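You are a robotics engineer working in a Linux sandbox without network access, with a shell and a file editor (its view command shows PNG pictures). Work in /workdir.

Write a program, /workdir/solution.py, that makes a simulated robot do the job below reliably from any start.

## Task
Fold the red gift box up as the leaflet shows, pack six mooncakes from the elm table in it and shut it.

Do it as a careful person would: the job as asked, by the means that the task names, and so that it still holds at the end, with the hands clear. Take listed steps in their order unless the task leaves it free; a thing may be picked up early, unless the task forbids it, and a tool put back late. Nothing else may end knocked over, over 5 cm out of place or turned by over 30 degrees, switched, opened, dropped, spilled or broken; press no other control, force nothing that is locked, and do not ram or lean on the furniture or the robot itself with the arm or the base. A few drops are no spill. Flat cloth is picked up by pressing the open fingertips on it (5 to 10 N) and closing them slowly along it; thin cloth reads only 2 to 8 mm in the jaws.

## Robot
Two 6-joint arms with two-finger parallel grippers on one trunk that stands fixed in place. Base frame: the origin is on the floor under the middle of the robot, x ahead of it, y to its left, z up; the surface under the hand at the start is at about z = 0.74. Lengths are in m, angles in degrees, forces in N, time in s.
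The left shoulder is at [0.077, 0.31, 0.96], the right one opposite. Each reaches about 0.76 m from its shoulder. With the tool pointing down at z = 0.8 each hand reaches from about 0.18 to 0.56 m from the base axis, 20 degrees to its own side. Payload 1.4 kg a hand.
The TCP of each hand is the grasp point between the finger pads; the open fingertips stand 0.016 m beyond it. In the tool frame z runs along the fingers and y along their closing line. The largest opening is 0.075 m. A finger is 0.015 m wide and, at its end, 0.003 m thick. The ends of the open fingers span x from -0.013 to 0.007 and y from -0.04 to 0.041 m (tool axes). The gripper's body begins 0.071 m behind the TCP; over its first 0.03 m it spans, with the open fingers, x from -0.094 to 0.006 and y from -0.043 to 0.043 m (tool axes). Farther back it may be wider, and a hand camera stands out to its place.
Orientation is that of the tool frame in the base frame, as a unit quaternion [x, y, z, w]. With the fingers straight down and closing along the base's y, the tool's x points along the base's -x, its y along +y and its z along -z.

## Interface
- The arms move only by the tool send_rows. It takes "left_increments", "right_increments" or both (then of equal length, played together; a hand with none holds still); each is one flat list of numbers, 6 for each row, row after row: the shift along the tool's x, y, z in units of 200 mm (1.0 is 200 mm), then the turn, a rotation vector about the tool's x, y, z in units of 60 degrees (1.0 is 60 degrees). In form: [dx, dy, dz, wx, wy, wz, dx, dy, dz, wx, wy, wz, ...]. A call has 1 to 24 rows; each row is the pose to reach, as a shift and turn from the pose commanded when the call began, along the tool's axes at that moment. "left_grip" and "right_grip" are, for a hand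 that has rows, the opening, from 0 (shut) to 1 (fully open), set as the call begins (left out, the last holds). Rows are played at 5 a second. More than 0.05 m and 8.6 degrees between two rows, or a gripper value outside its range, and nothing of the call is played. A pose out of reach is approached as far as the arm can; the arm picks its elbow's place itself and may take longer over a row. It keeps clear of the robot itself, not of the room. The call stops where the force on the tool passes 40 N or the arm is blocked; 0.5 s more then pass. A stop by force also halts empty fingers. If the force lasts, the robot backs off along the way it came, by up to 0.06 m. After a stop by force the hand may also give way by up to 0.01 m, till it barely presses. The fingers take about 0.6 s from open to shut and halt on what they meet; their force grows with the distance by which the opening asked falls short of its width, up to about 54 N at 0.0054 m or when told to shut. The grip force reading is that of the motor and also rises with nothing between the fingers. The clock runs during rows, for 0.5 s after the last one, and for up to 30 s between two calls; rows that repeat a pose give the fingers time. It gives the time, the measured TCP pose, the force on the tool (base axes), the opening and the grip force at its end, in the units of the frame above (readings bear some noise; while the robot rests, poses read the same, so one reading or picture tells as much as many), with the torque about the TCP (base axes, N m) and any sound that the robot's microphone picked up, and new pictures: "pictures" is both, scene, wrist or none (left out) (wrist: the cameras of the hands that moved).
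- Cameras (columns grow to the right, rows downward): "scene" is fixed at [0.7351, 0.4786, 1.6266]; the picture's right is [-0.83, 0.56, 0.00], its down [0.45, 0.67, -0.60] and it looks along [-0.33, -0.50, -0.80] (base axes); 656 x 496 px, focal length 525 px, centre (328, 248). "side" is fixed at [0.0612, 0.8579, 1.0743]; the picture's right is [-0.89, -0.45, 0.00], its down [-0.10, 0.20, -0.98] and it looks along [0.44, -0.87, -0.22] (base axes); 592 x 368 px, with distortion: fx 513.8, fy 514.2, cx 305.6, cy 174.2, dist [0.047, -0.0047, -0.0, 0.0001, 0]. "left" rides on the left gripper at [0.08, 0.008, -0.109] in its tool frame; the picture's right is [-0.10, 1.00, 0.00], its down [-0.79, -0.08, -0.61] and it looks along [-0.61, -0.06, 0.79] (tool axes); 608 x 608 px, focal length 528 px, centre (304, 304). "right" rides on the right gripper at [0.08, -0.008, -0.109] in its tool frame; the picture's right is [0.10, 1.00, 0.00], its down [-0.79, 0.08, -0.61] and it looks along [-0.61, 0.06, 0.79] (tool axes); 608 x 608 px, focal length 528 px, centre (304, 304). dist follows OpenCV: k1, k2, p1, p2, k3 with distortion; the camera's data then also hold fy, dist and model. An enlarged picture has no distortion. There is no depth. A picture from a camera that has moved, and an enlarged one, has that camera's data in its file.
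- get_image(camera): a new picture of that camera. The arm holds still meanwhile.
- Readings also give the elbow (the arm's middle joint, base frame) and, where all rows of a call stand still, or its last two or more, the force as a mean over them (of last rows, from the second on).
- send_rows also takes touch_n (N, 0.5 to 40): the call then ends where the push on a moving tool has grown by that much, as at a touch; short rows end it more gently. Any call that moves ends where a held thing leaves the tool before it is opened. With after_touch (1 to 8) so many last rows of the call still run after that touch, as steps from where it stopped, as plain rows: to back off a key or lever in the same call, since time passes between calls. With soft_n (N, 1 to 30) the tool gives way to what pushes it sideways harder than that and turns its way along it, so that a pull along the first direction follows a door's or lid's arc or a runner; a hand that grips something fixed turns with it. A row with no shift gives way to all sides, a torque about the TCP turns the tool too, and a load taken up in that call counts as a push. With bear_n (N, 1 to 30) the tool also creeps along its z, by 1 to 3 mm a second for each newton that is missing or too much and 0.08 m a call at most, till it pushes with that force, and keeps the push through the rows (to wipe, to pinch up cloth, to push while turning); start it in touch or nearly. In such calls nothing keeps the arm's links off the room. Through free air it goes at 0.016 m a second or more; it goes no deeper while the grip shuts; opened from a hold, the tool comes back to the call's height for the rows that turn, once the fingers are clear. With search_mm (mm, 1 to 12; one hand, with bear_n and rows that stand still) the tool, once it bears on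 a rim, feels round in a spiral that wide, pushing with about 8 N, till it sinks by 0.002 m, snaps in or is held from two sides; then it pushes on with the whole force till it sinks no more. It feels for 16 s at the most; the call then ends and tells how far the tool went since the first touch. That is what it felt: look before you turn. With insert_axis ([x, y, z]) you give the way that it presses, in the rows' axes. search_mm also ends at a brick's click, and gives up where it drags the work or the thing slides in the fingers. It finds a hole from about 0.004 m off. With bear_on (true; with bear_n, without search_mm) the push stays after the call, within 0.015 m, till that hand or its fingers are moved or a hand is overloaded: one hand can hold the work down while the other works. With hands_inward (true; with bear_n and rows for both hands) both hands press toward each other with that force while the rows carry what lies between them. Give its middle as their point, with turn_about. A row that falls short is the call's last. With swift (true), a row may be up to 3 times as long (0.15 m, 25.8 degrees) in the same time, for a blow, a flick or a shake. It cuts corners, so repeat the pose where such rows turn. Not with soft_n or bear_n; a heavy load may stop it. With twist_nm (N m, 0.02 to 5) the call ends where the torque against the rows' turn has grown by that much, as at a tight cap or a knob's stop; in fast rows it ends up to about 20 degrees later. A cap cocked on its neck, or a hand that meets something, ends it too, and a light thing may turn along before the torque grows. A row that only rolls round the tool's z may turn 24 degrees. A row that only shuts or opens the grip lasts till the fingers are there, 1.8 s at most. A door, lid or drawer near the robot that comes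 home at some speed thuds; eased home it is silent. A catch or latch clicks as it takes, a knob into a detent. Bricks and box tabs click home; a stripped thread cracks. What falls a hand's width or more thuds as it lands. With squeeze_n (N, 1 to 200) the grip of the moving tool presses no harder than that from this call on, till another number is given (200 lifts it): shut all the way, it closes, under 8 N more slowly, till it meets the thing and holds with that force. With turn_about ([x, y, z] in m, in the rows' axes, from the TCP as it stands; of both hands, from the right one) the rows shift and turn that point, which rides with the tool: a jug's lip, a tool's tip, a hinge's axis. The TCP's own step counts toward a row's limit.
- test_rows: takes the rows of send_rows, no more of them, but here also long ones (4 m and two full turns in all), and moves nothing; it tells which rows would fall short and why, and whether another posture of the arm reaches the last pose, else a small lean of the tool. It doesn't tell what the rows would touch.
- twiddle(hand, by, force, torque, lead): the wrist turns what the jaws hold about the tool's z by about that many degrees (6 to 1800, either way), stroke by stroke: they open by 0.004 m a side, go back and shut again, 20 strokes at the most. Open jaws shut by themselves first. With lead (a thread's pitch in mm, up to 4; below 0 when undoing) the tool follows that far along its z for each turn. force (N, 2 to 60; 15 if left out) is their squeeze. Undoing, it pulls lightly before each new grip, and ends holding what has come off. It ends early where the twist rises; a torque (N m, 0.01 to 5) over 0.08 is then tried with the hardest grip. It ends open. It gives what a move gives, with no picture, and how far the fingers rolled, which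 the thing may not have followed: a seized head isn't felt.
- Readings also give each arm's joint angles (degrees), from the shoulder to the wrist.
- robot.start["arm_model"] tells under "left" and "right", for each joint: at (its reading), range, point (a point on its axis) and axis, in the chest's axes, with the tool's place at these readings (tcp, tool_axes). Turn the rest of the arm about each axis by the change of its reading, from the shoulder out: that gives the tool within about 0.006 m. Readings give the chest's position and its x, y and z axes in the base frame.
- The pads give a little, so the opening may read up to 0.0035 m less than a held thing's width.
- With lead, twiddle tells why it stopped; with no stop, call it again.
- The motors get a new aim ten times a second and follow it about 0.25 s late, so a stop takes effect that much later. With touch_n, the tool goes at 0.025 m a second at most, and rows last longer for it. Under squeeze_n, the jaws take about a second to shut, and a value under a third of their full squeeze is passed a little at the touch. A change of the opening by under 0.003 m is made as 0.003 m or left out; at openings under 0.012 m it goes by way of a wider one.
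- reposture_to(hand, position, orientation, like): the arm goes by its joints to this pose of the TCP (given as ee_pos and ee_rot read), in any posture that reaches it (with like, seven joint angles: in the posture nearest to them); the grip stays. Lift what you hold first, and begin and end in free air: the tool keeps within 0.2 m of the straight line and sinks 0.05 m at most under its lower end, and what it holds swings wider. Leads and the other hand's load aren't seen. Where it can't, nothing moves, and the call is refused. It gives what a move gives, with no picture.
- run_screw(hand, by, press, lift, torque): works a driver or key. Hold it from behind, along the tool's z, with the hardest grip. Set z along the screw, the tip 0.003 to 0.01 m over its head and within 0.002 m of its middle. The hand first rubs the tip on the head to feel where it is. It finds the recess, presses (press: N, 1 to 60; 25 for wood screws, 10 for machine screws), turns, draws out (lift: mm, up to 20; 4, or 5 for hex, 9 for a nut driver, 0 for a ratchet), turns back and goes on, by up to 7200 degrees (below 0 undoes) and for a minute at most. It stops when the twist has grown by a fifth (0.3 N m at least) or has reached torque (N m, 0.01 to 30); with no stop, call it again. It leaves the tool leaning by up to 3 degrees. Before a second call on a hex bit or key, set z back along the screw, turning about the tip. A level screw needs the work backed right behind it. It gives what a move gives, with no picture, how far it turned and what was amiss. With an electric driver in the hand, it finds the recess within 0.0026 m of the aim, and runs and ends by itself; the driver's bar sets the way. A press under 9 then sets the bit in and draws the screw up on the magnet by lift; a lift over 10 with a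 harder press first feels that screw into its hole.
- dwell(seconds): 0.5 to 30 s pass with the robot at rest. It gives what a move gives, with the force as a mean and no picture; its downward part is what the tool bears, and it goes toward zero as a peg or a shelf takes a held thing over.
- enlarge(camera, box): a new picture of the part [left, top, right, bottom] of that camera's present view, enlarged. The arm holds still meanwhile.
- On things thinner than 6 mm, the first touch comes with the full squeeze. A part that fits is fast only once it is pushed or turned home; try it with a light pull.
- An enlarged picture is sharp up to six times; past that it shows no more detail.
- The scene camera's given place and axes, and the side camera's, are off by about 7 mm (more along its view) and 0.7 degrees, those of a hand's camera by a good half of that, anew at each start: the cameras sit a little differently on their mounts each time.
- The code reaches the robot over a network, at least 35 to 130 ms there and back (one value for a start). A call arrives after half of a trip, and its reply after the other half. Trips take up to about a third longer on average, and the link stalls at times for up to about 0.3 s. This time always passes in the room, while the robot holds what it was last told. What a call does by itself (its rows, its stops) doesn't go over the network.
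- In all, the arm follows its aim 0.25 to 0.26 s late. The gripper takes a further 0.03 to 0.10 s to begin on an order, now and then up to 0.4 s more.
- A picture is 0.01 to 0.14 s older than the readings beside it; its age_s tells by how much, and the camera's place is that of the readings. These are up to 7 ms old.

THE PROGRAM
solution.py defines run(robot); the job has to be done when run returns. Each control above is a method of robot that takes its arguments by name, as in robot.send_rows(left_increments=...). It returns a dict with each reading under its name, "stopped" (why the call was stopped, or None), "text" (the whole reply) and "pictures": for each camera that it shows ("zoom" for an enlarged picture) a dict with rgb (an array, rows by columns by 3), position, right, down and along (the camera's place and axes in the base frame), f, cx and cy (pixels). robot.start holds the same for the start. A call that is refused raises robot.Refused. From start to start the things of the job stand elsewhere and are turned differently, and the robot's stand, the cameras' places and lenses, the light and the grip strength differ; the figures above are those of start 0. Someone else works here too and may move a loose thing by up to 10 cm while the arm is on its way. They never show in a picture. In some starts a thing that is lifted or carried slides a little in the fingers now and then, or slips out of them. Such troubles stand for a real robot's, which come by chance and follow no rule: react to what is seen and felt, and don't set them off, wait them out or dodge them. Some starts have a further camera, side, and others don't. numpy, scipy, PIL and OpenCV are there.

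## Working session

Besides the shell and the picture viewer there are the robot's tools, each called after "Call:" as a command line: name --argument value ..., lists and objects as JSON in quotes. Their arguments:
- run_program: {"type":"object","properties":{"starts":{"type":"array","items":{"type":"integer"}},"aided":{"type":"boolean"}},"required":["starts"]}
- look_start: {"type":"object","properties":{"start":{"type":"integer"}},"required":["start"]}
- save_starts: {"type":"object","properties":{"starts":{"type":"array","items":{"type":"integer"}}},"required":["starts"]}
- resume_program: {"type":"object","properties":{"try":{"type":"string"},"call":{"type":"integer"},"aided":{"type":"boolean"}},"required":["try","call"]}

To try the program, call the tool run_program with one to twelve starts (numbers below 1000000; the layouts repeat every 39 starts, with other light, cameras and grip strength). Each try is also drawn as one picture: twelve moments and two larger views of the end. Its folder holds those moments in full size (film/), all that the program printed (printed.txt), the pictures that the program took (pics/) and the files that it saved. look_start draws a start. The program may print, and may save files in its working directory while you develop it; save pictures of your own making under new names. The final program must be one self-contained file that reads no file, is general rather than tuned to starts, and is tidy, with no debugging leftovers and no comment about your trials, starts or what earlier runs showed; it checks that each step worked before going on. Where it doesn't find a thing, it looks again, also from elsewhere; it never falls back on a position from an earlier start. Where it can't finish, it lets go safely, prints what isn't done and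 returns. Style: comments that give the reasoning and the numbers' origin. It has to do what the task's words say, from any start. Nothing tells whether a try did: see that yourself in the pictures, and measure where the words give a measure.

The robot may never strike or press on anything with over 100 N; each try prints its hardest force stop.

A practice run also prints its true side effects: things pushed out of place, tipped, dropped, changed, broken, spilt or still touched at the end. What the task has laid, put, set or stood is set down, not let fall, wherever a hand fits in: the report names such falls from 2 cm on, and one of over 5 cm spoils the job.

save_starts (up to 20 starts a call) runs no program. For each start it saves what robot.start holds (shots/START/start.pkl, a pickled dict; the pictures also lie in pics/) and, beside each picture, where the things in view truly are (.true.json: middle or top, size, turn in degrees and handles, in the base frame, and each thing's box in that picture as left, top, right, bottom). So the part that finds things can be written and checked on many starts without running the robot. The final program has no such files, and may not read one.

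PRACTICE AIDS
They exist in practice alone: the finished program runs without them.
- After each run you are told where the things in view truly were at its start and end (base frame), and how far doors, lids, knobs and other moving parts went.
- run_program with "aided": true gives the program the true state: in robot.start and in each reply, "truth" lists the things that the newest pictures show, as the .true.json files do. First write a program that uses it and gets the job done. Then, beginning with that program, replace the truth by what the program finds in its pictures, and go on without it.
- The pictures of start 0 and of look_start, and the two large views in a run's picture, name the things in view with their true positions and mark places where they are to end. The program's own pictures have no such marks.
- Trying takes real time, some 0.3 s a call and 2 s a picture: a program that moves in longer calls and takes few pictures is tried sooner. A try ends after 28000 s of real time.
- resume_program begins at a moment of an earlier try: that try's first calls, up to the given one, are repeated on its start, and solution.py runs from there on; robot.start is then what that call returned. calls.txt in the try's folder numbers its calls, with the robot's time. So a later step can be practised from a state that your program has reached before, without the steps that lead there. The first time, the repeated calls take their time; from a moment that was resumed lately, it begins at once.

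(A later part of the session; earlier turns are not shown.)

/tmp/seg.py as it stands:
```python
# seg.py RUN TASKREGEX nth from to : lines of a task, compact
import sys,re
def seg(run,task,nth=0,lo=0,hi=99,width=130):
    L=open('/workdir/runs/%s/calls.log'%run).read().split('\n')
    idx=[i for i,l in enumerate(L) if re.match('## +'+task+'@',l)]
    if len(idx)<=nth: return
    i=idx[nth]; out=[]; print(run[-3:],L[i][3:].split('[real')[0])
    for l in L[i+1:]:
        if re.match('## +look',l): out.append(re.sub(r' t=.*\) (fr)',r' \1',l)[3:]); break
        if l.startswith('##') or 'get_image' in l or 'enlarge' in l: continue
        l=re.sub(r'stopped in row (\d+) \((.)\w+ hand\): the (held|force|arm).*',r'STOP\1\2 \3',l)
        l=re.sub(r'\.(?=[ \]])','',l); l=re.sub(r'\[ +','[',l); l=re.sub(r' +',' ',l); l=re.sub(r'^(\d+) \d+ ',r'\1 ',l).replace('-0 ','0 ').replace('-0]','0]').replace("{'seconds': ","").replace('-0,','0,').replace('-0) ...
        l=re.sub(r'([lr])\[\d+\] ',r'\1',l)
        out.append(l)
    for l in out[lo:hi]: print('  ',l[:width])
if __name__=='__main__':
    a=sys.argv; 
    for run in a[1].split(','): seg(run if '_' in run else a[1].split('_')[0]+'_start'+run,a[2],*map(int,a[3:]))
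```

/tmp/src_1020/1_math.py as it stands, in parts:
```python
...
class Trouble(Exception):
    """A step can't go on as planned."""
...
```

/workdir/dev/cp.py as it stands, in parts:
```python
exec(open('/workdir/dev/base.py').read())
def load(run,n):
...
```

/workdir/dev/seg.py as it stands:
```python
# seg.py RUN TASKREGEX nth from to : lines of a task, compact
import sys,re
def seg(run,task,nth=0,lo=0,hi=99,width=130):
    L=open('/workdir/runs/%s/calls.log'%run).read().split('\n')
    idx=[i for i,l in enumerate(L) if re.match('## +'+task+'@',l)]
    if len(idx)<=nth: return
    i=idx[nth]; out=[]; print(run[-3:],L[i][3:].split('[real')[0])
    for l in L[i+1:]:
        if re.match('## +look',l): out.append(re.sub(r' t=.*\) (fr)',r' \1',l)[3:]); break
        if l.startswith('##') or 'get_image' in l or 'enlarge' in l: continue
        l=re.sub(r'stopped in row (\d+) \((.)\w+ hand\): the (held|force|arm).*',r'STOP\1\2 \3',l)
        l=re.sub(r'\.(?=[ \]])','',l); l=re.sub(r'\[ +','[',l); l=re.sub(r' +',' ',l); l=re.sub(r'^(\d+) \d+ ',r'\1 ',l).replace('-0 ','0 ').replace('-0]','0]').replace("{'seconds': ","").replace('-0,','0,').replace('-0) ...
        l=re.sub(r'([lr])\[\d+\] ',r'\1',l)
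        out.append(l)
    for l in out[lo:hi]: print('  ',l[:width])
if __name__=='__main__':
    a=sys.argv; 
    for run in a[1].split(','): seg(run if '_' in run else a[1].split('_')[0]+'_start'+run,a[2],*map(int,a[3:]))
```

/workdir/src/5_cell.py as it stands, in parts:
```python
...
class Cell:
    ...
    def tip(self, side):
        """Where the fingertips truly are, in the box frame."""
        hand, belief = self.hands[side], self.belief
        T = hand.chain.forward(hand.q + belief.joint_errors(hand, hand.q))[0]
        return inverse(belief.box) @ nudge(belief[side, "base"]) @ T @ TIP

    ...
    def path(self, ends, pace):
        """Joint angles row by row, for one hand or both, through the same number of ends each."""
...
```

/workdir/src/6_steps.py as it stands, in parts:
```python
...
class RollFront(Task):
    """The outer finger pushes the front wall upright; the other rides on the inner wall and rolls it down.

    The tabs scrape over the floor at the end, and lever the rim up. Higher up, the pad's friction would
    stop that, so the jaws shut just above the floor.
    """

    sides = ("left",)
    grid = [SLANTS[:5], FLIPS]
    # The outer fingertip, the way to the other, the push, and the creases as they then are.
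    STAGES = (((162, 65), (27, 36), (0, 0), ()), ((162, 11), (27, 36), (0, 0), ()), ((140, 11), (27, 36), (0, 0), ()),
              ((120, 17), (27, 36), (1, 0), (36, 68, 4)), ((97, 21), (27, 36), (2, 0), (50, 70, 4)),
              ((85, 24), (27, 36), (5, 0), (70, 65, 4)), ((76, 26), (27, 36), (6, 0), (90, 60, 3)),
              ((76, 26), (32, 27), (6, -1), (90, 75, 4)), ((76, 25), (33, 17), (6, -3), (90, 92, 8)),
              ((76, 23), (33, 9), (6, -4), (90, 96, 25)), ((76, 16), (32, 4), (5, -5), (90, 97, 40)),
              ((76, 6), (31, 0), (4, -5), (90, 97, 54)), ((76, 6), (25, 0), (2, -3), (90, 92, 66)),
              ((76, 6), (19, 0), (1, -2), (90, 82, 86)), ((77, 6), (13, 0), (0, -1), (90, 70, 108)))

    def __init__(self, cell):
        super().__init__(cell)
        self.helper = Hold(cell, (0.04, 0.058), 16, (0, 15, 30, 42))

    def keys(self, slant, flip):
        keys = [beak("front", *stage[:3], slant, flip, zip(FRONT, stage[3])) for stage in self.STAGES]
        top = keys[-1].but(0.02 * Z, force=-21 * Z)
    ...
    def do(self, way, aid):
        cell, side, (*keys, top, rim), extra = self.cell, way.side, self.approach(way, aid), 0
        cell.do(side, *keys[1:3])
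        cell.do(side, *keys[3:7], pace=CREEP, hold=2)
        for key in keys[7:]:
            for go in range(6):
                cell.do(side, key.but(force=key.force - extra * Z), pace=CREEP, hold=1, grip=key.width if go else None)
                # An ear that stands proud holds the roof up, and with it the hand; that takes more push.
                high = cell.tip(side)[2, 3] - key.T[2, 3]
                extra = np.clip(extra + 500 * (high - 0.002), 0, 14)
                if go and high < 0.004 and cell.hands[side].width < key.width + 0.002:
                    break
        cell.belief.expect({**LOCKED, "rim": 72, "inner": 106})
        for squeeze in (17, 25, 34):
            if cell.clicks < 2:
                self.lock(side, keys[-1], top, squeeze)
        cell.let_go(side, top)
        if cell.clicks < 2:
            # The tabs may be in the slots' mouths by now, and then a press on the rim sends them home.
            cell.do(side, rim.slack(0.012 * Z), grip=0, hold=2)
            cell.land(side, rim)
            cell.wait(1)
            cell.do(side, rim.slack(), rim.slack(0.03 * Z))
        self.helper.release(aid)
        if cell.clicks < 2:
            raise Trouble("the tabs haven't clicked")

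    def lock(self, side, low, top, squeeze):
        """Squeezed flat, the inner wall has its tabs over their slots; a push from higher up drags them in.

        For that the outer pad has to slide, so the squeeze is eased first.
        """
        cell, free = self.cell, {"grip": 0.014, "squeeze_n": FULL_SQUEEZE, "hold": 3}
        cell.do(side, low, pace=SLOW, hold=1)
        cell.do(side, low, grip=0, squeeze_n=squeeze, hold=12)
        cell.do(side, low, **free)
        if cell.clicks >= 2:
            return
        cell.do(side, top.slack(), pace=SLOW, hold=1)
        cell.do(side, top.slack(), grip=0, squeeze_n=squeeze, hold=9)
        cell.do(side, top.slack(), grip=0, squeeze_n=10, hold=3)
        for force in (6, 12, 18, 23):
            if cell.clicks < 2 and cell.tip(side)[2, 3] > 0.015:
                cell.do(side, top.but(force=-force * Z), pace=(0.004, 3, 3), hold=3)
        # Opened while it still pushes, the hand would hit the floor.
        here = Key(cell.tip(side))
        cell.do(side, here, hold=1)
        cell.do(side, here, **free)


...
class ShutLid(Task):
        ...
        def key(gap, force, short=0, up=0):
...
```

```bash
cd /workdir; sed -n 560,990p src/6_*.py; cat src/7_*.py
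```

```text
        else:
            # A lid that has been shut before gives way sooner than the wall, and its wings would land
            # on the back ears. So it is pushed close to its crease.
            sweep = [on(back, lid, 90, 55, off=45), on(back, lid, 28, 52, off=20)] + [
                on(np.interp(u, [0, 4], [back, 88]), np.interp(u, [0, 4, 8], [lid, max(lid, 54), 63]), 28, 48,
                   (np.interp(u, [0, 4, 8, 9], [1, 7, 7, 2]), np.interp(u, [0, 3, 8], [0, -1, -7])), 0) for u in range(10)]
        return sweep + [on(88, 66, 52, 42, off=30)] + [
            finger(point, lean, (force, 0), shut_by(20))
            for point, force in (((110, 85), 0), ((105, 27), 0), ((77, 27), 1), ((77, 27), 8), ((100, 32), 0), ((120, 90), 0))]

    def cost(self, lean, slant, flip):
        return abs(slant) / 200


class ShutLid(Task):
    """The left hand lays one finger's face on the flap and the other's tip on the lid, and turns both down.

    So pushed the flap stands well past square, and its edge passes inside the front wall. Before
    that, this hand bears on the front wall's outer edge so that the right one can't push the box away.
    """

    sides = ("left",)
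    grid = [SLANTS[:5], FLIPS]
    together = [(np.s_[1:2], np.s_[:12]), (np.s_[2:6], np.s_[11:12]), (np.s_[5:6], np.s_[12:15]), (np.s_[6:12], np.s_[15:17])]
    place = FoldFlap.place
    TUCKED, SPAN, PACE = 108, 70, (0.008, 6, 6)

    def __init__(self, cell):
        super().__init__(cell)
        self.helper = PushLid(cell)

    def keys(self, slant, flip):
        def key(gap, force, short=0, up=0):
            folds, cover = shut_by(gap, self.TUCKED), self.SPAN * np.sin(np.radians(self.TUCKED - 90)) - CARD / 2 / MM
            tip = outside("flap", cover, folds)
            normal = outside("flap", cover, folds, 1) - tip
            tip = tip + short * (outside("lid", 1, folds) - outside("lid", 0, folds)) + (0, up)
            key = beak("front", tip * [-1, 1], -self.SPAN * normal, force, slant, flip,
                       folds if short < 10 else shut_by(gap))
            return key.but(at=key.width / 2 * np.sign(key.T[1, 1]) * Y)

        def rocked(gap, angle, force, up=0):
            """Lifted straight off, the outer finger would drag the flap out; so the inner one stays and presses."""
            inner = outside("lid", 138 - self.SPAN * np.cos(np.radians(self.TUCKED - 90)), shut_by(gap)) + (0, up)
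            across = self.SPAN * heading(angle - gap)[:2]
            key = beak("front", (inner - across) * [-1, 1], across, force, slant, flip, shut_by(gap, 90 + max(angle, 0)))
            return key.but(at=key.width / 2 * np.sign(key.T[1, 1]) * Y)

        seat, ready = beak("front", (76, 36), (7, 7.5), (0, -8), slant, flip), key(18, (0, 0), 36, 65)
        return [seat.slack([0, -0.012, 0.04]), seat, seat.slack([0, -0.04, 0.004], 0.022), ready.but(-0.05 * Y), ready,
                key(18, (0, -3), 36), key(19, (2, -3), 14), key(22, (7, -4)), key(15, (7, -4.5)), key(7, (7, -4.5)),
                rocked(6, 9, (2, -8)), rocked(1, -4, (0, -9)), rocked(1, -4, (0, 0), 60)]

    def cost(self, slant, flip):
        return abs(slant) / 300

    def do(self, way, aid):
        cell, left = self.cell, self.keys(*way.how)
        cell.travel({"left": left[0], "right": self.helper.keys(*aid.how)[0].but(width=0)})
        cell.glance("left")
        right = self.helper.keys(*aid.how)
        cell.do("left", left[1].slack(back=0.006), left[1].slack(-0.002 * Z), left[1], pace=SLOW)
        cell.do("right", right[1])
        for part in (right[2:7], right[7:12]):
            cell.both({"right": part, "left": [left[1].but(force=left[1].force - key.force * Y) for key in part]},
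                      (0.012, 6, 6))
            cell.wait(4)
        cell.belief.expect({"back": 90, "lid": 58})
        cell.do("left", left[1].slack(), left[1].slack(back=0.022), *left[2:4])
        cell.do("left", left[4], grip=left[4].width, hold=1)
        cell.hands["left"].anchor()
        cell.glance("left")
        cell.do("left", left[5], pace=SLOW)
        cell.do("right", *right[12:15])
        cell.hands["right"].anchor()
        cell.do("right", right[15])
        cell.both({"left": left[6:7], "right": right[15:16]}, self.PACE)
        for extra in (0, 2, 4):
            for key in left[7:10]:
                cell.both({"left": [key.but(force=key.force + extra * Y)],
                           "right": [right[16].but(force=right[16].force - extra * Y)]}, self.PACE, hold=1)
            # If the flap has landed on the rim, it holds the hand some 12 mm too high.
            if cell.tip("left")[2, 3] < key.T[2, 3] + 0.006:
                break
        cell.belief.expect({"back": 86, "lid": 92, "flap": 87})
        cell.both({"left": left[10:12], "right": [right[16].but(force=right[16].force / k) for k in (2, 4)]}, self.PACE)
        cell.wait(3)
        cell.both({"left": [left[11].slack(), left[12]], "right": right[17:]}, STEADY)


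class PressLid(Task):
    """Press the lid home near its front edge."""

    grid = [(0, 15, 30), AZIMUTHS]

    def keys(self, tilt, azimuth):
        key = pressing([0, -0.042, 0.045], tilt, azimuth, 0, 0, 10, touch=LID)
        return [key.slack(0.06 * Z), key.slack(0.004 * Z), key]

    def cost(self, tilt, azimuth):
        return tilt / 200

    def do(self, way, aid):
        cell, keys = self.cell, self.approach(way, aid)
        cell.do(way.side, *keys[1:], pace=(0.008, 6, 4))
        cell.belief.expect({"back": 86, "lid": 95, "flap": 85})
        cell.wait(4)
        cell.do(way.side, *keys[1::-1])


# ------------------------------------------------------------------------------------------------
# Moving the box to where the wrists can reach round it. The box frame stays put during a move.

def moved(key, motion, share, **changes):
    part = blend(on_table(0, 0, 0), shift(TABLE * Z) @ motion, share)
    part = shift(-TABLE * Z) @ part
    return key.but(T=part @ key.T, floor=part, **changes)


class Drag(Task):
    """The flat blank slides under the fingertips of both hands, though by less than half of their way."""

    sides = ("left",)
    PRESS, FOLLOWS, STRIDES = 7, 0.45, (2, 1.4, 0.8)

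    def __init__(self, cell, goal, places=(-0.095, -0.05)):
        super().__init__(cell)
        self.goal, self.motion = goal, inverse(cell.belief.box) @ goal
        self.grid = [places, (0, 0.05), (5, 20, 35), range(90, 271, 45), (0, 180)]
        self.helper = Drag(cell, goal, (0.2, 0.16)) if places[0] < 0 else None

    def keys(self, y, x, *lean):
        key = pressing([x, y, CARD], *lean, 0.03, self.PRESS, touch=("floor",) + FRONT + LID)
        way = apply(self.motion, key.T[:3, 3]) - key.T[:3, 3]
        pull = key.force + 0.4 * self.PRESS * way / max(length(way), 0.02)  # the table's friction
        end = moved(key, self.motion, 1)
        return [key.slack(0.05 * Z), key] + [moved(key, self.motion, u, force=pull) for u in (0.2, 0.6, 1)] + [end.slack(0.05 * Z)]

    def cost(self, y, x, tilt, azimuth, roll):
        return tilt / 200

    def do(self, way, aid):
        cell, keys = self.cell, {way.side: self.keys(*way.how), aid.side: self.helper.keys(*aid.how)}
        cell.travel({side: keys[side][0] for side in keys})
        cell.glance(way.side)
        cell.both({side: [k[1].slack(0.005 * Z), k[1].slack(-0.004 * Z), k[1]] for side, k in keys.items()})
        cell.both({side: k[2:5] for side, k in keys.items()}, (0.015, 6, 6), hold=1)
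        cell.both({side: [k[4].slack(), k[5]] for side, k in keys.items()}, STEADY)
        cell.belief.box = blend(cell.belief.box, self.goal, self.FOLLOWS)
        cell.belief.loosen(0.03)


class Carry(Task):
    """Once a wall stands, one hand slides the box by it."""

    FOLLOWS, STRIDES = 1, (1, 0.55)

    def __init__(self, cell, goal):
        super().__init__(cell)
        self.goal, self.motion = goal, inverse(cell.belief.box) @ goal
        walls = [("side", s) for s in (NEAR, FAR) if self.folds["side", s] > 15]
        self.grid = [["front"] if cell.belief.locked else walls, (0, -0.04, 0.04), SLANTS, FLIPS]

    def keys(self, wall, along, slant, flip):
        if wall == "front":
            above, down = Clamp(self.cell).keys(slant, flip, along)
            key = down
        else:
            bite = Bite(wall, along, slant, flip)
            down, key = astride(bite, self.folds), bite.held({wall: 90}, SIDE_HOLD)
            above = down.slack((0.065 - down.T[2, 3]) * Z)
        end = moved(key, self.motion, 1)
        return ([above, down] + [moved(key.but(0.002 * Z), self.motion, u) for u in (0, 0.33, 0.67, 1)]
                + [end, end.but(back=0.05, width=0.026)])

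    def cost(self, wall, along, slant, flip):
        return abs(slant) / 300 + 2 * abs(along) + 0.3 * (self.folds[wall] < 45)

    def do(self, way, aid):
        cell, side, keys, (wall, *how) = self.cell, way.side, self.approach(way, aid), way.how
        if wall == "front":
            cell.do(side, keys[1], hold=1)
            cell.pinch(side, keys[1], Clamp.THICKNESS)
        else:
            take_side(cell, side, Bite(wall, *how))
            cell.belief.expect({wall: max(self.folds[wall], 48)})
        cell.do(side, *keys[2:7], pace=(0.012, 4, 8), hold=2)
        cell.let_go(side, keys[6])
        cell.belief.box = self.goal
        cell.belief.loosen(0.01)


GOOD, AMPLE = 0.45, 0.65  # a plan that scores less is a reason for a move; one that scores more can't gain by it
PLACES = grid(np.arange(0.36, 0.52, 0.03), np.arange(-0.06, 0.13, 0.03), range(140, 213, 8))


def in_the_way(cell, goal):
    """The cakes that the box would touch as it slides to a pose.

    None where it would touch the leaflet or the wall, or where its middle would leave the table.
    """
    room, box = cell.room, cell.belief.box
    outline = apply(fold(np.degrees(cell.belief["folds"]))[RIM_PANEL[::3]], RIM_AT[::3])
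    poses = blend(box, goal, np.linspace(0, 1, 9))
    points = spread(poses, outline)

    def tight(gaps):
        return gaps[-1] <= min(0.012, gaps[0] + 0.002) or gaps.min() <= min(0.008, gaps[0] - 0.002)

    if tight(np.min([cdist(points[:, ::3].reshape(-1, 3), room.leaflet).reshape(9, -1).min(1) - 0.003,
                     points[..., 1].min(1) - room.end - 0.01,
                     points[..., 0].mean(1) - room.edge - 0.025, poses[:, 0, 3] - room.edge - 0.045], 0)):
        return None
    return [cake for cake in room.loose if tight(from_cakes(points, cake[None]).min(1))]


def better_place(cell, task, now):
    """A move of the box after which a task scores clearly better than now, as a task with its plan; else None.

    Where cakes bar the only good way, the task is to put one of them aside.
    """
    box, best, to_beat, tests, options = cell.belief.box, None, -1, 0, []
    here = np.array([*box[:2, 3], yaw_of(box) % 360])
    costs = (length((PLACES - task.place) / [0.4, 0.5, 200]) + length((PLACES - here) / [2, 2, 800])
             + 3 * np.maximum(cell.room.edge + 0.105 - PLACES[:, 0], 0))  # the floor had better not overhang
    for place, cost in zip(PLACES, costs):
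        goal = on_table(*place)
        cakes = in_the_way(cell, goal) if length((place - here) / [0.02, 0.02, 6]) >= 1 else None
        if cakes is not None and (not cakes or now < 0.2):
            options.append((cost + 0.3 * len(cakes), goal, cakes))
    mover = Drag if max(cell.belief.folds["side", s] for s in (NEAR, FAR)) < 15 else Carry
    for cost, goal, cakes in sorted(options, key=lambda option: option[0]):
        if AMPLE - cost <= to_beat or tests >= 90:
            break
        tests += 1
        with cell.room.without(cakes):
            score = min(task.plan(goal, 16)[0], AMPLE)
        for stride in mover.STRIDES if score > max(now + 0.12, to_beat + cost) else ():
            with cell.room.without(cakes):
                move = mover(cell, blend(box, goal, stride))
                plan = move.plan(box, 20)
            if cakes and plan[0] > 0.2:
                move = MoveCake(cell, cakes[:1], resting_places(cell, cakes[0], goal))
                plan = move.plan(box)
            if plan[0] > 0.2:
                worth = score - cost - (1 - stride * mover.FOLLOWS) / 3
                if worth > to_beat:
                    best, to_beat = (move, plan), worth
                break
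            tests += 3
    return best


# ------------------------------------------------------------------------------------------------
# The cakes. Held with the same tilt at both ends of its way, a cake is set down level.

TILTS = (-20, -10, 0, 8, 18, 30, 40, 46, 50)  # any flatter, and the camera would touch the table
CAKE_SQUEEZE = 4                              # cakes keep a dent from 7 N on


class Put(Task):
    """The jaws round the upper part of a cake, whose top is given in the box frame."""

    grid = [TILTS, range(60, 301, 15)]
    place = FoldFlap.place

    def __init__(self, cell, top):
        self.cell, self.top, self.name = cell, top, (type(self).__name__, *np.round(top[:2], 1))
        self.by_tilt = {(side, way.how[0]): way for side in SIDES for way in self.ways(cell.belief.box, side, 120)[::-1]}

    def grasp(self, tilt, azimuth, width):
        tip = self.top - 0.017 * Z + 0.007 * heading(azimuth) * np.sin(np.radians(tilt))
        return Key(pose(aim(heading(azimuth, tilt), -heading(azimuth)), tip), width, touch=("floor",))

    def keys(self, *how):
        key = self.grasp(*how, 0.054)
        return [key.but(0.055 * Z), key.but(0.025 * Z), key]


class Pick(Put):
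    def __init__(self, cell, cake):
        self.cake = cake
        with cell.room.without([cake]):
            super().__init__(cell, apply(inverse(cell.belief.box), cake))

    def keys(self, *how):
        key = self.grasp(*how, 0.068)
        return [key.but(0.03 * Z, back=0.06), key.but(0.03 * Z), key]

    def pairs(self, put):
        """The ways to take this cake and to set it down that go together, each with its score."""
        return [(min(way.score, put.by_tilt[tilt].score), way, put.by_tilt[tilt])
                for tilt, way in self.by_tilt.items() if tilt in put.by_tilt]


def carriage(cell, side, start, end):
    """Keys from over one place to over another, with their margin and their cost.

    A cake may slip, so it goes round the lid and no higher than it and the hand have to.
    """
    box, folds, hand = cell.belief.box, cell.belief.folds, cell.hands[side]
    outline = apply(fold(np.degrees(cell.belief["folds"]))[RIM_PANEL], RIM_AT)
    cakes, rises, options = cell.room.all_cakes(box), np.arange(0, 0.13, 0.015), []
    tops, a, b = apply(inverse(box), cakes), start.T[:3, 3], end.T[:3, 3]

    def judge(shares, places, heights, berth):
        turns = turn(Z, shares * yaw_of(end.T @ inverse(start.T))) @ start.T[:3, :3]
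        keys = [Key(T, 2 * CAKE_RADIUS) for T in pose(turns, np.column_stack([places, heights]))]
        batch = Batch(keys, folds)
        q = cell.joints(side, batch, box)[0]
        clear = cell.clearance(side, batch, np.arange(len(keys)), box, q, q, cakes, berth)[0]
        return np.fmin(hand.spare(q), clear), keys

    for via in [(a + b)[:2] / 2, *grid((0.17, -0.17), (a[1], a[1] / 2))]:
        corners = np.array([a[:2], via, (via[0], (via[1] + b[1]) / 2), b[:2]])
        run = np.r_[0, np.cumsum(length(np.diff(corners, axis=0)))]
        shares = np.linspace(0, 1, int(run[-1] / 0.02) + 2)
        places = np.column_stack([np.interp(shares * run[-1], run, corners[:, k]) for k in (0, 1)])
        berth = np.minimum(0.25 * run[-1] * np.minimum(shares, 1 - shares), 0.012)
        below = np.maximum(np.where(cdist(places, outline[:, :2]) < 0.04, outline[:, 2], 0).max(1),
                           np.where(cdist(places, tops[:, :2]) < 0.062, tops[:, 2], 0).max(1, initial=0))
        heights = (below + 0.011 + a[2])[:, None] + rises
        shares_, places_, berth_ = (np.repeat(values, len(rises), 0) for values in (shares, places, berth))
        margins = judge(shares_, places_, heights.ravel(), berth_)[0].reshape(heights.shape)
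        lowest = np.argmax(margins > np.minimum(margins.max(1, keepdims=True) - 0.1, AMPLE), 1)
        heights = ndimage.maximum_filter1d(heights[:, 0] + rises[lowest], 3)
        margins, keys = judge(shares, places, heights, berth)
        options.append((margins.min(), 2 * heights.max() + 0.3 * run[-1], keys))
    return max(options, key=lambda option: min(option[0], AMPLE) - option[1])


def resting_places(cell, cake, goal):
    """The nearest free places for a cake that an arm reaches well, clear of the box's way to a goal.

    Other things lie on the table's left part, so there only a place where a cake has been will do.
    """
    room, box = cell.room, cell.belief.box
    places = grid(np.arange(room.edge + 0.05, 0.62, 0.03), np.arange(room.end + 0.07, 0.2, 0.03), [cake[2]])
    places = np.vstack([places, *room.vacated])
    motions = blend(box, goal, np.linspace(0, 1, 5))[:, None] @ fold(np.degrees(cell.belief["folds"]))
    with room.without([cake]):
        gaps = np.min([from_panels(motions, places).min((0, 1)) - 0.055, from_cakes(places, room.all_cakes(box)) - 0.045,
                       cdist(places, room.leaflet).min(1) - 0.08, length(places - cake) - 0.04], 0)
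    reach = length(abs(places[:, :2]) - [0.06, 0.3])  # from the nearer arm's foot
    order = np.argsort(length(places - cake) + 3 * np.maximum(abs(reach - 0.39) - 0.09, 0))
    return list(apply(inverse(box), places[order][gaps[order] > 0][:8]))


class MoveCake(Task):
    """Carry one of some cakes to one of some places, which are given in the box frame."""

    def __init__(self, cell, cakes, places):
        super().__init__(cell)
        self.picks = [Pick(cell, cake) for cake in cakes]
        with cell.room.without(cakes if len(cakes) == 1 else []):
            self.puts = [Put(cell, place) for place in places]

    def course(self, way, aid):
        with self.cell.room.without([way.task.cake]):
            return carriage(self.cell, way.side, way.task.keys(*way.how)[2], aid.task.keys(*aid.how)[2])

    def plan(self, box, count=8):
        def worth(score, way, aid):
            """Cakes that lie far off need a flat hand, for which the box has room only early on."""
            return min(score, AMPLE) - abs(way.how[0] - 18) / 400 + 0.1 * way.task.cake[0]

        options = [(-9, -9, None, None)]
        pairs = [pair for pick in self.picks for put in self.puts for pair in pick.pairs(put)]
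        for score, way, aid in sorted(pairs, key=lambda pair: -worth(*pair))[:count]:
            margin, cost, _ = self.course(way, aid)
            options.append((worth(min(score, margin), way, aid) - cost, min(score, margin), way, aid))
        return max(options, key=lambda option: option[0])[1:]

    def do(self, way, aid):
        cell, room, side, pick = self.cell, self.cell.room, way.side, way.task
        cell.travel({other(side): cell.lookouts(other(side), np.concatenate([way.swept, aid.swept]))[0],
                     side: pick.keys(*way.how)[0]})
        room.notice(cell.belief, cell.belief.admit(cell.picture(side)))
        near = [cake for cake in room.loose if length(cake - pick.cake) < 0.025]
        if not near:
            raise Trouble("a cake isn't where it was")
        pick.cake, pick.top = near[0], apply(inverse(cell.belief.box), near[0])
        picks, puts, keys = pick.keys(*way.how), aid.task.keys(*aid.how), self.course(way, aid)[2]
        cell.do(side, *picks[1:], pace=(0.014, 6, 8), hold=1)
        room.loose = [cake for cake in room.loose if cake is not pick.cake]
        cell.pinch(side, picks[2], 2 * CAKE_RADIUS, CAKE_SQUEEZE)
        try:
            cell.do(side, *keys, pace=(0.03, 7, 12), hold=1, holding=True)
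            cell.hands[side].anchor()
            cell.check_grip(side, 2 * CAKE_RADIUS)
            if in_tray(aid.task.top):
                cell.glance(side)
            cell.do(side, puts[2], pace=SLOW, hold=1, holding=True)
        except Trouble:
            # A cake that is still held goes back, or it would fall when the jaws open.
            if cell.hands[side].width > 0.03:
                nearest = np.argmin([length((key.T - cell.tip(side))[:3, 3]) for key in keys])
                cell.do(side, *keys[nearest::-1], picks[2], hold=1)
            raise
        cell.do(side, puts[2], grip=puts[2].width, squeeze_n=FULL_SQUEEZE, hold=2)
        if in_tray(aid.task.top):
            room.packed.append(aid.task.top)
        else:
            room.loose.append(apply(cell.belief.box, aid.task.top))
        room.vacated.append(pick.cake)
        cell.do(side, *puts[1::-1])


class Pack(MoveCake):
    """Bring a cake to the next free spot; one that has fallen into the box comes first."""

    def __init__(self, cell):
        room = cell.room
        strays = [cake for cake in room.loose if in_tray(apply(inverse(cell.belief.box), cake))]
        super().__init__(cell, strays[:1] or room.loose, room.free_spots()[:1])
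        self.name = f"cake {len(room.packed) + 1}"

    def detour(self, now):
        """Where no wrist can do it in one go: a move of a cake or of the box that helps, with its plan; else None."""
        cell, box, put = self.cell, self.cell.belief.box, self.puts[0]
        for pick in self.picks:
            places = [place for place in resting_places(cell, pick.cake, box)
                      if any(pair[0] > max(now + 0.12, GOOD) for pair in Pick(cell, apply(box, place)).pairs(put))]
            move = MoveCake(cell, [pick.cake], places)
            plan = move.plan(box)
            if plan[0] > now + 0.12:
                return move, plan
        return better_place(cell, put, put.plan(box)[0])


# ------------------------------------------------------------------------------------------------
# The job.

GOES = 5  # at any one step


def next_task(cell):
    """The first of the leaflet's steps that the creases show to be undone; None when the box is shut."""
    folds, goes = cell.belief.folds, cell.goes

    def short(name, wanted, enough):
        """After two goes at a crease, a smaller angle has to do."""
        return folds[name] < (wanted if goes[name] < 2 else enough)

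    opening = 180 - folds["back"] - folds["lid"]
    if not cell.belief.locked:
        if min(folds["side", s] for s in (NEAR, FAR)) < 12:
            return RaiseSides(cell)
        for s in (NEAR, FAR):
            # Laying a side over would crush an ear that is in already.
            if short(("side", s), 84, 78) and max(folds[ear, s] for ear in EARS) < 20:
                return FoldSide(cell, s)
        creased = folds["rim"] + folds["inner"] > 35
        for (ear, wanted, enough), s in itertools.product((("back ear", 81, 72), ("front ear", 72, 55)), (NEAR, FAR)):
            hidden = ear == "front ear" and goes["RollFront"]
            if short((ear, s), enough if creased else wanted, enough) and not hidden:
                return FoldEar(cell, (ear, s))
        if not creased:
            return CreaseRim(cell)
        for s in (NEAR, FAR):
            if folds["side", s] < 82.5 and goes["upright", s] <= goes["RollFront"]:
                return FoldSide(cell, s, ears_in=True)
        return RollFront(cell)
    if opening < 15 and len(cell.room.packed) >= len(SPOTS):
        return PressLid(cell) if opening > 4 or not goes["PressLid"] else None
    if opening > 150 and not cell.room.packed and folds["flap"] < 30:
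        return LiftLid(cell)
    for name in (("wing", FAR), ("wing", NEAR)):
        if short(name, 81, 72):
            return FoldWing(cell, name)
    if short("flap", 56, 45):
        return FoldFlap(cell)
    return Pack(cell) if len(cell.room.packed) < len(SPOTS) else ShutLid(cell)


def advance(cell, task):
    """Do a task, or move the box if the task has too little room where the box stands."""
    goes, (score, way, aid) = cell.goes, task.plan(cell.belief.box)
    if score < GOOD - 0.1 * goes["moves", task.name] and goes["moves", task.name] < 5:
        move = task.detour(score) if isinstance(task, Pack) else better_place(cell, task, score)
        if move:
            goes["moves", task.name] += 1
            task, (score, way, aid) = move
    goes[task.name] += 1
    if score < -0.8:
        raise Trouble("no way is free")
    try:
        task.do(way, aid)
    except Trouble:
        cell.tried.update((its.task.name, its.side, its.how) for its in (way, aid) if its)
        raise


def run(robot):
    cell = Cell(robot)
    try:
        cell.calibrate()
        for _ in range(70):
            # A cake that isn't known could be swept off the table by the box.
            if cell.room.missing and (cell.goes["search"] < 4 or not cell.room.loose):
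                with contextlib.suppress(Trouble):
                    cell.seek_cakes()
            task = next_task(cell)
            if task is None:
                return
            if cell.goes[task.name] >= GOES:
                raise Trouble(f"{task.name} doesn't work out")
            went_well = True
            try:
                advance(cell, task)
            except Trouble as trouble:
                print(f"{task.name}: {trouble}")
                went_well = False
                cell.back_off()
            if cell.clicks >= 2:
                cell.belief.lock()
            cell.look(went_well)
        raise Trouble("it takes too many steps")
    except Trouble as trouble:
        cell.back_off()
        print(f"Not done: {trouble}.")
```

```bash
cd /workdir; python3 dev/seg.py 100_start65,64 RollFront 0 0 34 200 | cut -c1-220
```

```text
t65 RollFront@240 0.71 left (0, -1) (0.058, 30, 270, 180)  
   241 l[2 -150 82] w44.8 F[1 0 0] r[2 59 75] w59.8 F[0 0 0] B(2,-2,0) 
   243 r[-1 58 3] w59.8 F[-1 0 16] B(2,-2,0) 
   245 l[0 -126 29] w44.8 F[0 -1 1] B(1,-3,0) fr26 
   246 l[2 -61 46] w45.1 F[1 -7 1] B(1,-3,0) fr91 feN94 feF92 
   247 l[2 -58 42] w45.0 F[0 -6 2] B(1,-3,0) 
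   248 l[2 -58 41] w42.4 F[0 -6 2] B(1,-3,0) ri70 
   249 l[2 -56 37] w42.2 F[1 -6 3] B(1,-3,0) ri83 in4 
   250 l[2 -57 35] w37.9 F[-1 -5 4] B(1,-2,0) ri86 
   251 l[2 -56 31] w37.6 F[2 -6 5] B(1,-2,0) ri95 in8 
   252 l[2 -56 31] w35.6 F[0 -6 7] B(1,-2,0) ri97 
   253 l[2 -57 27] w34.9 F[1 -7 10] B(1,-2,0) ri99 in15 
   254 l[3 -58 24] w32.5 F[-1 -5 12] B(1,-2,0) in23 feN92 
   255 l[2 -58 13] w32.4 F[1 -4 9] B(1,-2,0) in40 
   256 l[2 -58 2] w32.6 F[0 -4 7] B(1,-2,0) in45 feN90 feF90 
   257 l[2 -58 3] w32.2 F[0 -4 5] B(1,-2,0) 
   258 l[0 -59 4] w32.8 F[3 -3 0] B(0,0,-1) fr84 in103 ri31 STOP4l held
   259 l[0 -58 3] w32.6 F[5 -5 3] r[-1 59 3] w59.8 F[-2 0 18] B(0,0,-1) 
   260 l[0 -58 3] w30.2 F[0 -1 2] B(0,0,-1) fr86 in124 ri10 
   261 l[0 -58 3] w30.0 F[0 -2 3] B(0,0,-1) 
   262 l[0 -58 3] w29.9 F[1 -1 3] B(0,0,-1) in126 ri8 
   263 l[0 -58 3] w29.8 F[1 -3 2] B(0,0,-1) 
   264 l[0 -58 3] w29.8 F[1 -2 3] B(0,1,-1) in127 ri7 
   265 l[-1 -60 3] w29.8 F[-3 0 1] B(0,0,-1) 
   266 l[-1 -60 3] w29.4 F[1 -2 2] B(0,0,-1) in130 ri4 
   267 l[-1 -60 3] w29.3 F[1 -1 1] B(0,1,-1) 
   268 l[-1 -60 3] w29.2 F[0 0 2] B(0,1,-1) 
   269 l[-1 -60 3] w29.2 F[1 -1 1] B(0,1,-1) in131 ri3 
   270 l[-1 -60 3] w29.2 F[1 -1 1] B(0,1,-1) 
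   271 l[-1 -62 3] w29.0 F[-2 3 0] B(1,0,0) 
   272 l[-1 -62 3] w29.0 F[-3 2 1] B(1,0,0) 
   273 l[-1 -62 3] w29.0 F[-3 1 0] B(1,0,0) 
   274 l[-1 -62 3] w29.0 F[-2 2 0] B(1,0,0) 
   275 l[-1 -62 3] w28.9 F[-2 2 1] B(1,0,0) in133 
   276 l[-1 -62 3] w28.9 F[-1 1 0] B(1,0,0) 
t64 RollFront@249 0.52 left (0, -1) (0.058, 42, 270, 0)  
   250 l[1 -150 82] w45.0 F[1 0 1] r[1 59 75] w60.0 F[1 1 0] B(-15,-6,1) ba2 
   252 r[1 59 2] w60.0 F[0 -1 15] B(-16,-6,1) 
   254 l[0 -127 27] w45.0 F[-1 -1 0] B(-17,-5,0) fr28 
   255 l[1 -61 45] w45.2 F[1 -5 -1] B(-17,-4,0) ri65 fr91 feN96 feF90 
   256 l[1 -57 41] w45.2 F[0 -6 2] B(-17,-4,0) ri70 
   257 l[1 -58 40] w42.8 F[-1 -7 1] B(-17,-4,0) ri71 
   258 l[2 -55 35] w42.6 F[1 -5 2] B(-17,-4,0) ri84 in4 
   259 l[1 -56 34] w38.2 F[1 -5 2] B(-17,-4,0) ri87 
   260 l[1 -55 30] w38.0 F[2 -5 4] B(-17,-4,0) ri95 in8 
   261 l[1 -56 29] w35.2 F[1 -6 3] B(-17,-4,0) ri97 
   262 l[1 -56 26] w34.4 F[2 -5 9] B(-17,-3,0) ri99 in16 feN94 
   263 l[1 -56 25] w32.8 F[1 -4 10] B(-17,-3,0) in18 
   264 l[1 -57 23] w32.0 F[1 -5 12] B(-17,-3,0) in22 feN92 
   265 l[1 -57 18] w32.0 F[2 -5 9] B(-17,-3,0) in31 
   266 l[1 -57 0] w32.0 F[1 -3 7] B(-17,-3,0) in46 feN90 
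   267 l[0 -57 1] w31.6 F[-4 -3 4] B(-17,-3,0) 
   268 l[1 -58 2] w31.6 F[-1 -2 1] B(-17,-3,0) 
   269 l[1 -64 4] w23.4 F[0 0 1] B(-17,-4,0) in68 fr88 ri92 STOP1l held
   270 l[1 -62 2] w23.4 F[1 -3 2] r[0 62 2] w59.8 F[-3 0 16] B(-17,-3,0) 
   271 l[1 -63 2] w23.2 F[1 -1 0] B(-17,-3,0) 
   272 l[0 -66 4] w19.2 F[0 0 1] B(-17,-3,0) in107 ri70 STOP2l held
   273 l[0 -64 2] w19.2 F[-1 0 1] r[-2 63 2] w59.8 F[-1 -1 16] B(-17,-3,0) 
   274 l[1 -69 2] w19.2 F[3 -1 0] B(-17,-2,0) 
   275 l[1 -69 2] w13.2 F[0 -1 0] B(-17,-2,0) 
   276 l[1 -69 2] w13.2 F[-1 0 0] B(-16,-2,0) 
   277 l[1 -71 2] w9.0 F[-1 0 0] B(-16,-2,0) in109 
   278 l[1 -71 2] w14.0 F[0 0 0] B(-16,-2,0) 
   279 l[2 -70 23] w14.0 F[4 -1 1] B(-16,-2,0) 
   280 l[1 -71 23] w9.0 F[1 0 0] B(-16,-2,0) 
   281 l[1 -71 23] w9.0 F[1 1 0] B(-16,-2,0) 
   282 l[1 -71 22] w9.0 F[1 -1 4] B(-16,-2,0) 
   283 l[1 -71 19] w9.2 F[-2 1 10] B(-16,-2,0) ri81 in100 click, click
   284 l[1 -70 22] w9.2 F[-1 0 -1] B(-16,-2,0) 
   285 l[1 -70 21] w14.4 F[1 0 1] B(-16,-2,0) in98 
```

```bash
cd /workdir; cp -r src /tmp/src_1100; cat > /tmp/e1.py <<'EOF'
import sys
sys.path.insert(0,'/workdir/dev'); from ed import *
sub(6,'''((76, 23), (33, 9), (6, -4), (90, 96, 25)), ((76, 16), (32, 4), (5, -5), (90, 97, 40)),
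              ((76, 6), (31, 0), (4, -5), (90, 97, 54)), ((76, 6), (25, 0), (2, -3), (90, 92, 66)),
              ((76, 6), (19, 0), (1, -2), (90, 82, 86)), ((77, 6), (13, 0), (0, -1), (90, 70, 108)))''',
'''((76, 23), (33, 9), (6, -4), (90, 96, 25)), ((76, 19), (30.6, 5), (5, -5), (90, 97, 35)),
              ((76, 16), (27.7, 3), (4, -5), (90, 97, 45)), ((76, 6), (28, 0), (3, -5), (90, 97, 55)),
              ((76, 6), (24, 0), (2, -3), (90, 92, 66)), ((76, 6), (19, 0), (1, -2), (90, 82, 86)),
              ((77, 6), (13, 0), (0, -1), (90, 70, 108)))''',1)
sub(6,'''    The tabs scrape over the floor at the end, and lever the rim up. Higher up, the pad's friction would
    stop that, so the jaws shut just above the floor.
''','''    While the inner wall slopes by less than some 55 degrees, its edge would stick to the pad, so the
    jaws narrow before the fingertip has slid past it. From 62 degrees on the tabs scrape over the floor
    and lever the rim up. Higher up, the pad's friction would stop that, so the jaws shut low.
''',1)
sub(6,'''                high = cell.tip(side)[2, 3] - key.T[2, 3]
                extra = np.clip(extra + 500 * (high - 0.002), 0, 14)
                if go and high < 0.004 and cell.hands[side].width < key.width + 0.002:
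                    break
''','''                high, wide = cell.tip(side)[2, 3] - key.T[2, 3], cell.hands[side].width - key.width
                extra = np.clip(extra + 500 * (high - 0.002), 0, 17)
                if go and high < 0.004 and wide < 0.002:
                    break
                if go > 1 and wide > 0.004 and key.width < 0.026:
                    raise Trouble("the inner wall has jammed")
''',1)
sub(6,'cell.tip(side)[2, 3] > 0.015:','cell.tip(side)[2, 3] > 0.009:',1)
EOF
python3 /tmp/e1.py; python3 dev/seg.py 100_start65 RollFront 1 0 70 200 | cut -c1-200 | tail -52
```

```text
   327 l[3 -57 28] w33.4 F[1 -6 3] B(1,-1,0) in88 
   328 l[3 -57 21] w33.4 F[0 -5 4] B(1,-1,0) in94 ri43 
   329 l[3 -58 19] w31.7 F[0 -4 4] B(1,0,0) in97 fr87 feN89 
   330 l[4 -58 5] w31.7 F[0 -4 3] B(1,0,0) fr89 
   331 l[4 -59 5] w31.1 F[1 -4 3] B(1,0,0) in100 fr88 
   332 l[3 -60 5] w31.1 F[1 -1 3] B(1,0,0) 
   333 l[2 -63 5] w23.2 F[0 -2 1] B(1,0,0) in110 ri46 
   334 l[1 -63 5] w25.2 F[-1 1 2] B(1,0,0) in106 ri48 
   335 l[1 -65 5] w19.3 F[1 -2 1] B(1,0,0) in112 fr89 ri51 
   336 l[0 -68 6] w19.2 F[-1 2 -1] B(1,0,0) 
   337 l[0 -70 5] w13.2 F[0 0 2] B(1,0,0) in117 ri56 
   338 l[0 -70 5] w13.2 F[-1 1 1] B(1,0,0) 
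   339 l[0 -71 5] w8.6 F[-1 0 0] B(1,0,0) in120 ri59 
   340 l[0 -69 6] w14.0 F[-1 0 0] B(1,0,0) in114 
   341 l[1 -69 19] w14.0 F[0 1 -3] B(1,0,0 t2) ri57 ba2 
   342 l[2 -70 19] w9.1 F[-3 3 0] B(1,0,0 t2) in120 ri59 
   343 l[2 -70 19] w9.1 F[-2 1 0] B(1,0,0 t2) 
   344 l[3 -71 14] w8.8 F[-1 1 -1] B(1,0,0) ba0 
   345 l[3 -71 13] w8.8 F[1 -1 1] B(1,0,0) 
   346 l[2 -69 14] w14.2 F[1 -1 1] B(1,0,0) in113 
   347 l[2 -70 13] w14.2 F[1 -1 3] B(1,0,0) 
   348 l[2 -71 13] w8.3 F[0 0 4] B(1,0,0) in119 
   349 l[2 -70 11] w12.4 F[0 0 3] B(1,0,0) in115 
   350 l[2 -69 19] w12.4 F[-2 1 -3] B(1,0,0 t2) ba2 
   351 l[2 -71 18] w8.6 F[-2 1 0] B(1,0,0 t2) in119 
   352 l[2 -71 18] w8.6 F[-2 2 0] B(1,0,0 t2) 
   353 l[3 -72 14] w8.5 F[-1 1 0] B(1,0,0) ri61 ba0 
   354 l[3 -71 13] w8.5 F[1 -1 0] B(1,0,0) 
   355 l[2 -70 14] w12.6 F[1 -1 2] B(1,0,0) in115 ri59 
   356 l[2 -70 12] w12.6 F[0 -1 2] B(1,0,0) 
   357 l[2 -72 12] w8.4 F[2 -1 4] B(1,0,0) in119 ri61 
   358 l[1 -70 10] w14.2 F[0 0 3] B(1,0,0) in113 ri59 
   359 l[1 -69 19] w14.2 F[-1 1 -2] B(1,0,0 t1) 
   360 l[2 -71 18] w8.5 F[-2 1 -1] B(1,0,0 t1) in120 
   361 l[2 -71 18] w8.5 F[-2 1 0] B(1,-1,0 t1) 
   362 l[2 -72 15] w8.4 F[-2 1 0] B(2,-1,0) 
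   363 l[4 -72 14] w8.4 F[0 0 5] B(2,-1,0) 
   364 l[2 -71 15] w8.4 F[-1 -2 1] B(2,-1,0) 
   365 l[2 -70 15] w12.4 F[0 0 0] B(2,-1,0) in114 
   366 l[0 -67 23] w26.0 F[0 1 0] B(2,-1,0) in102 ri48 fr87 
   367 l[17 -70 73] w25.9 F[-1 2 0] B(2,-1,0) in81 ri30 fr52 feN87 feF88 
   368 l[2 -68 57] w0.0 F[1 1 0] B(2,-1,0) 
   369 l[1 -66 43] w0.0 F[-1 0 16] B(2,-1,0) in90 ri35 
   370 dwell 1} fr53 ri35 in90 feN89 feF88 beN87 beF85
   371 l[1 -66 73] w0.0 F[-1 1 -1] B(2,-1,0) in81 ri30 
   372 r[1 56 72] w59.8 F[0 1 -1] B(1,-1,0) 
   373 l[2 -65 72] w24.0 F[0 -1 0] B(1,-1,0) 
   374 l[22 -66 125] w24.0 F[-3 2 0] B(1,-1,0) 
   375 r[0 54 72] w67.7 F[0 0 1] B(1,-1,0) 
   376 r[1 94 113] w67.7 F[1 0 -1] B(1,-1,0) 
   377 l[163 -267 241] w74.6 F[-1 0 1] r[89 231 241] w74.6 F[0 -1 -1] B(1,-1,0) 
     look@380 fr52 ri30 in81 sN86 sF88 feN87 feF88 beN87 beF85 | err(-1,2,0.2) ri+42 STALE? in=117 VISION FAIL cakes 6+0
```

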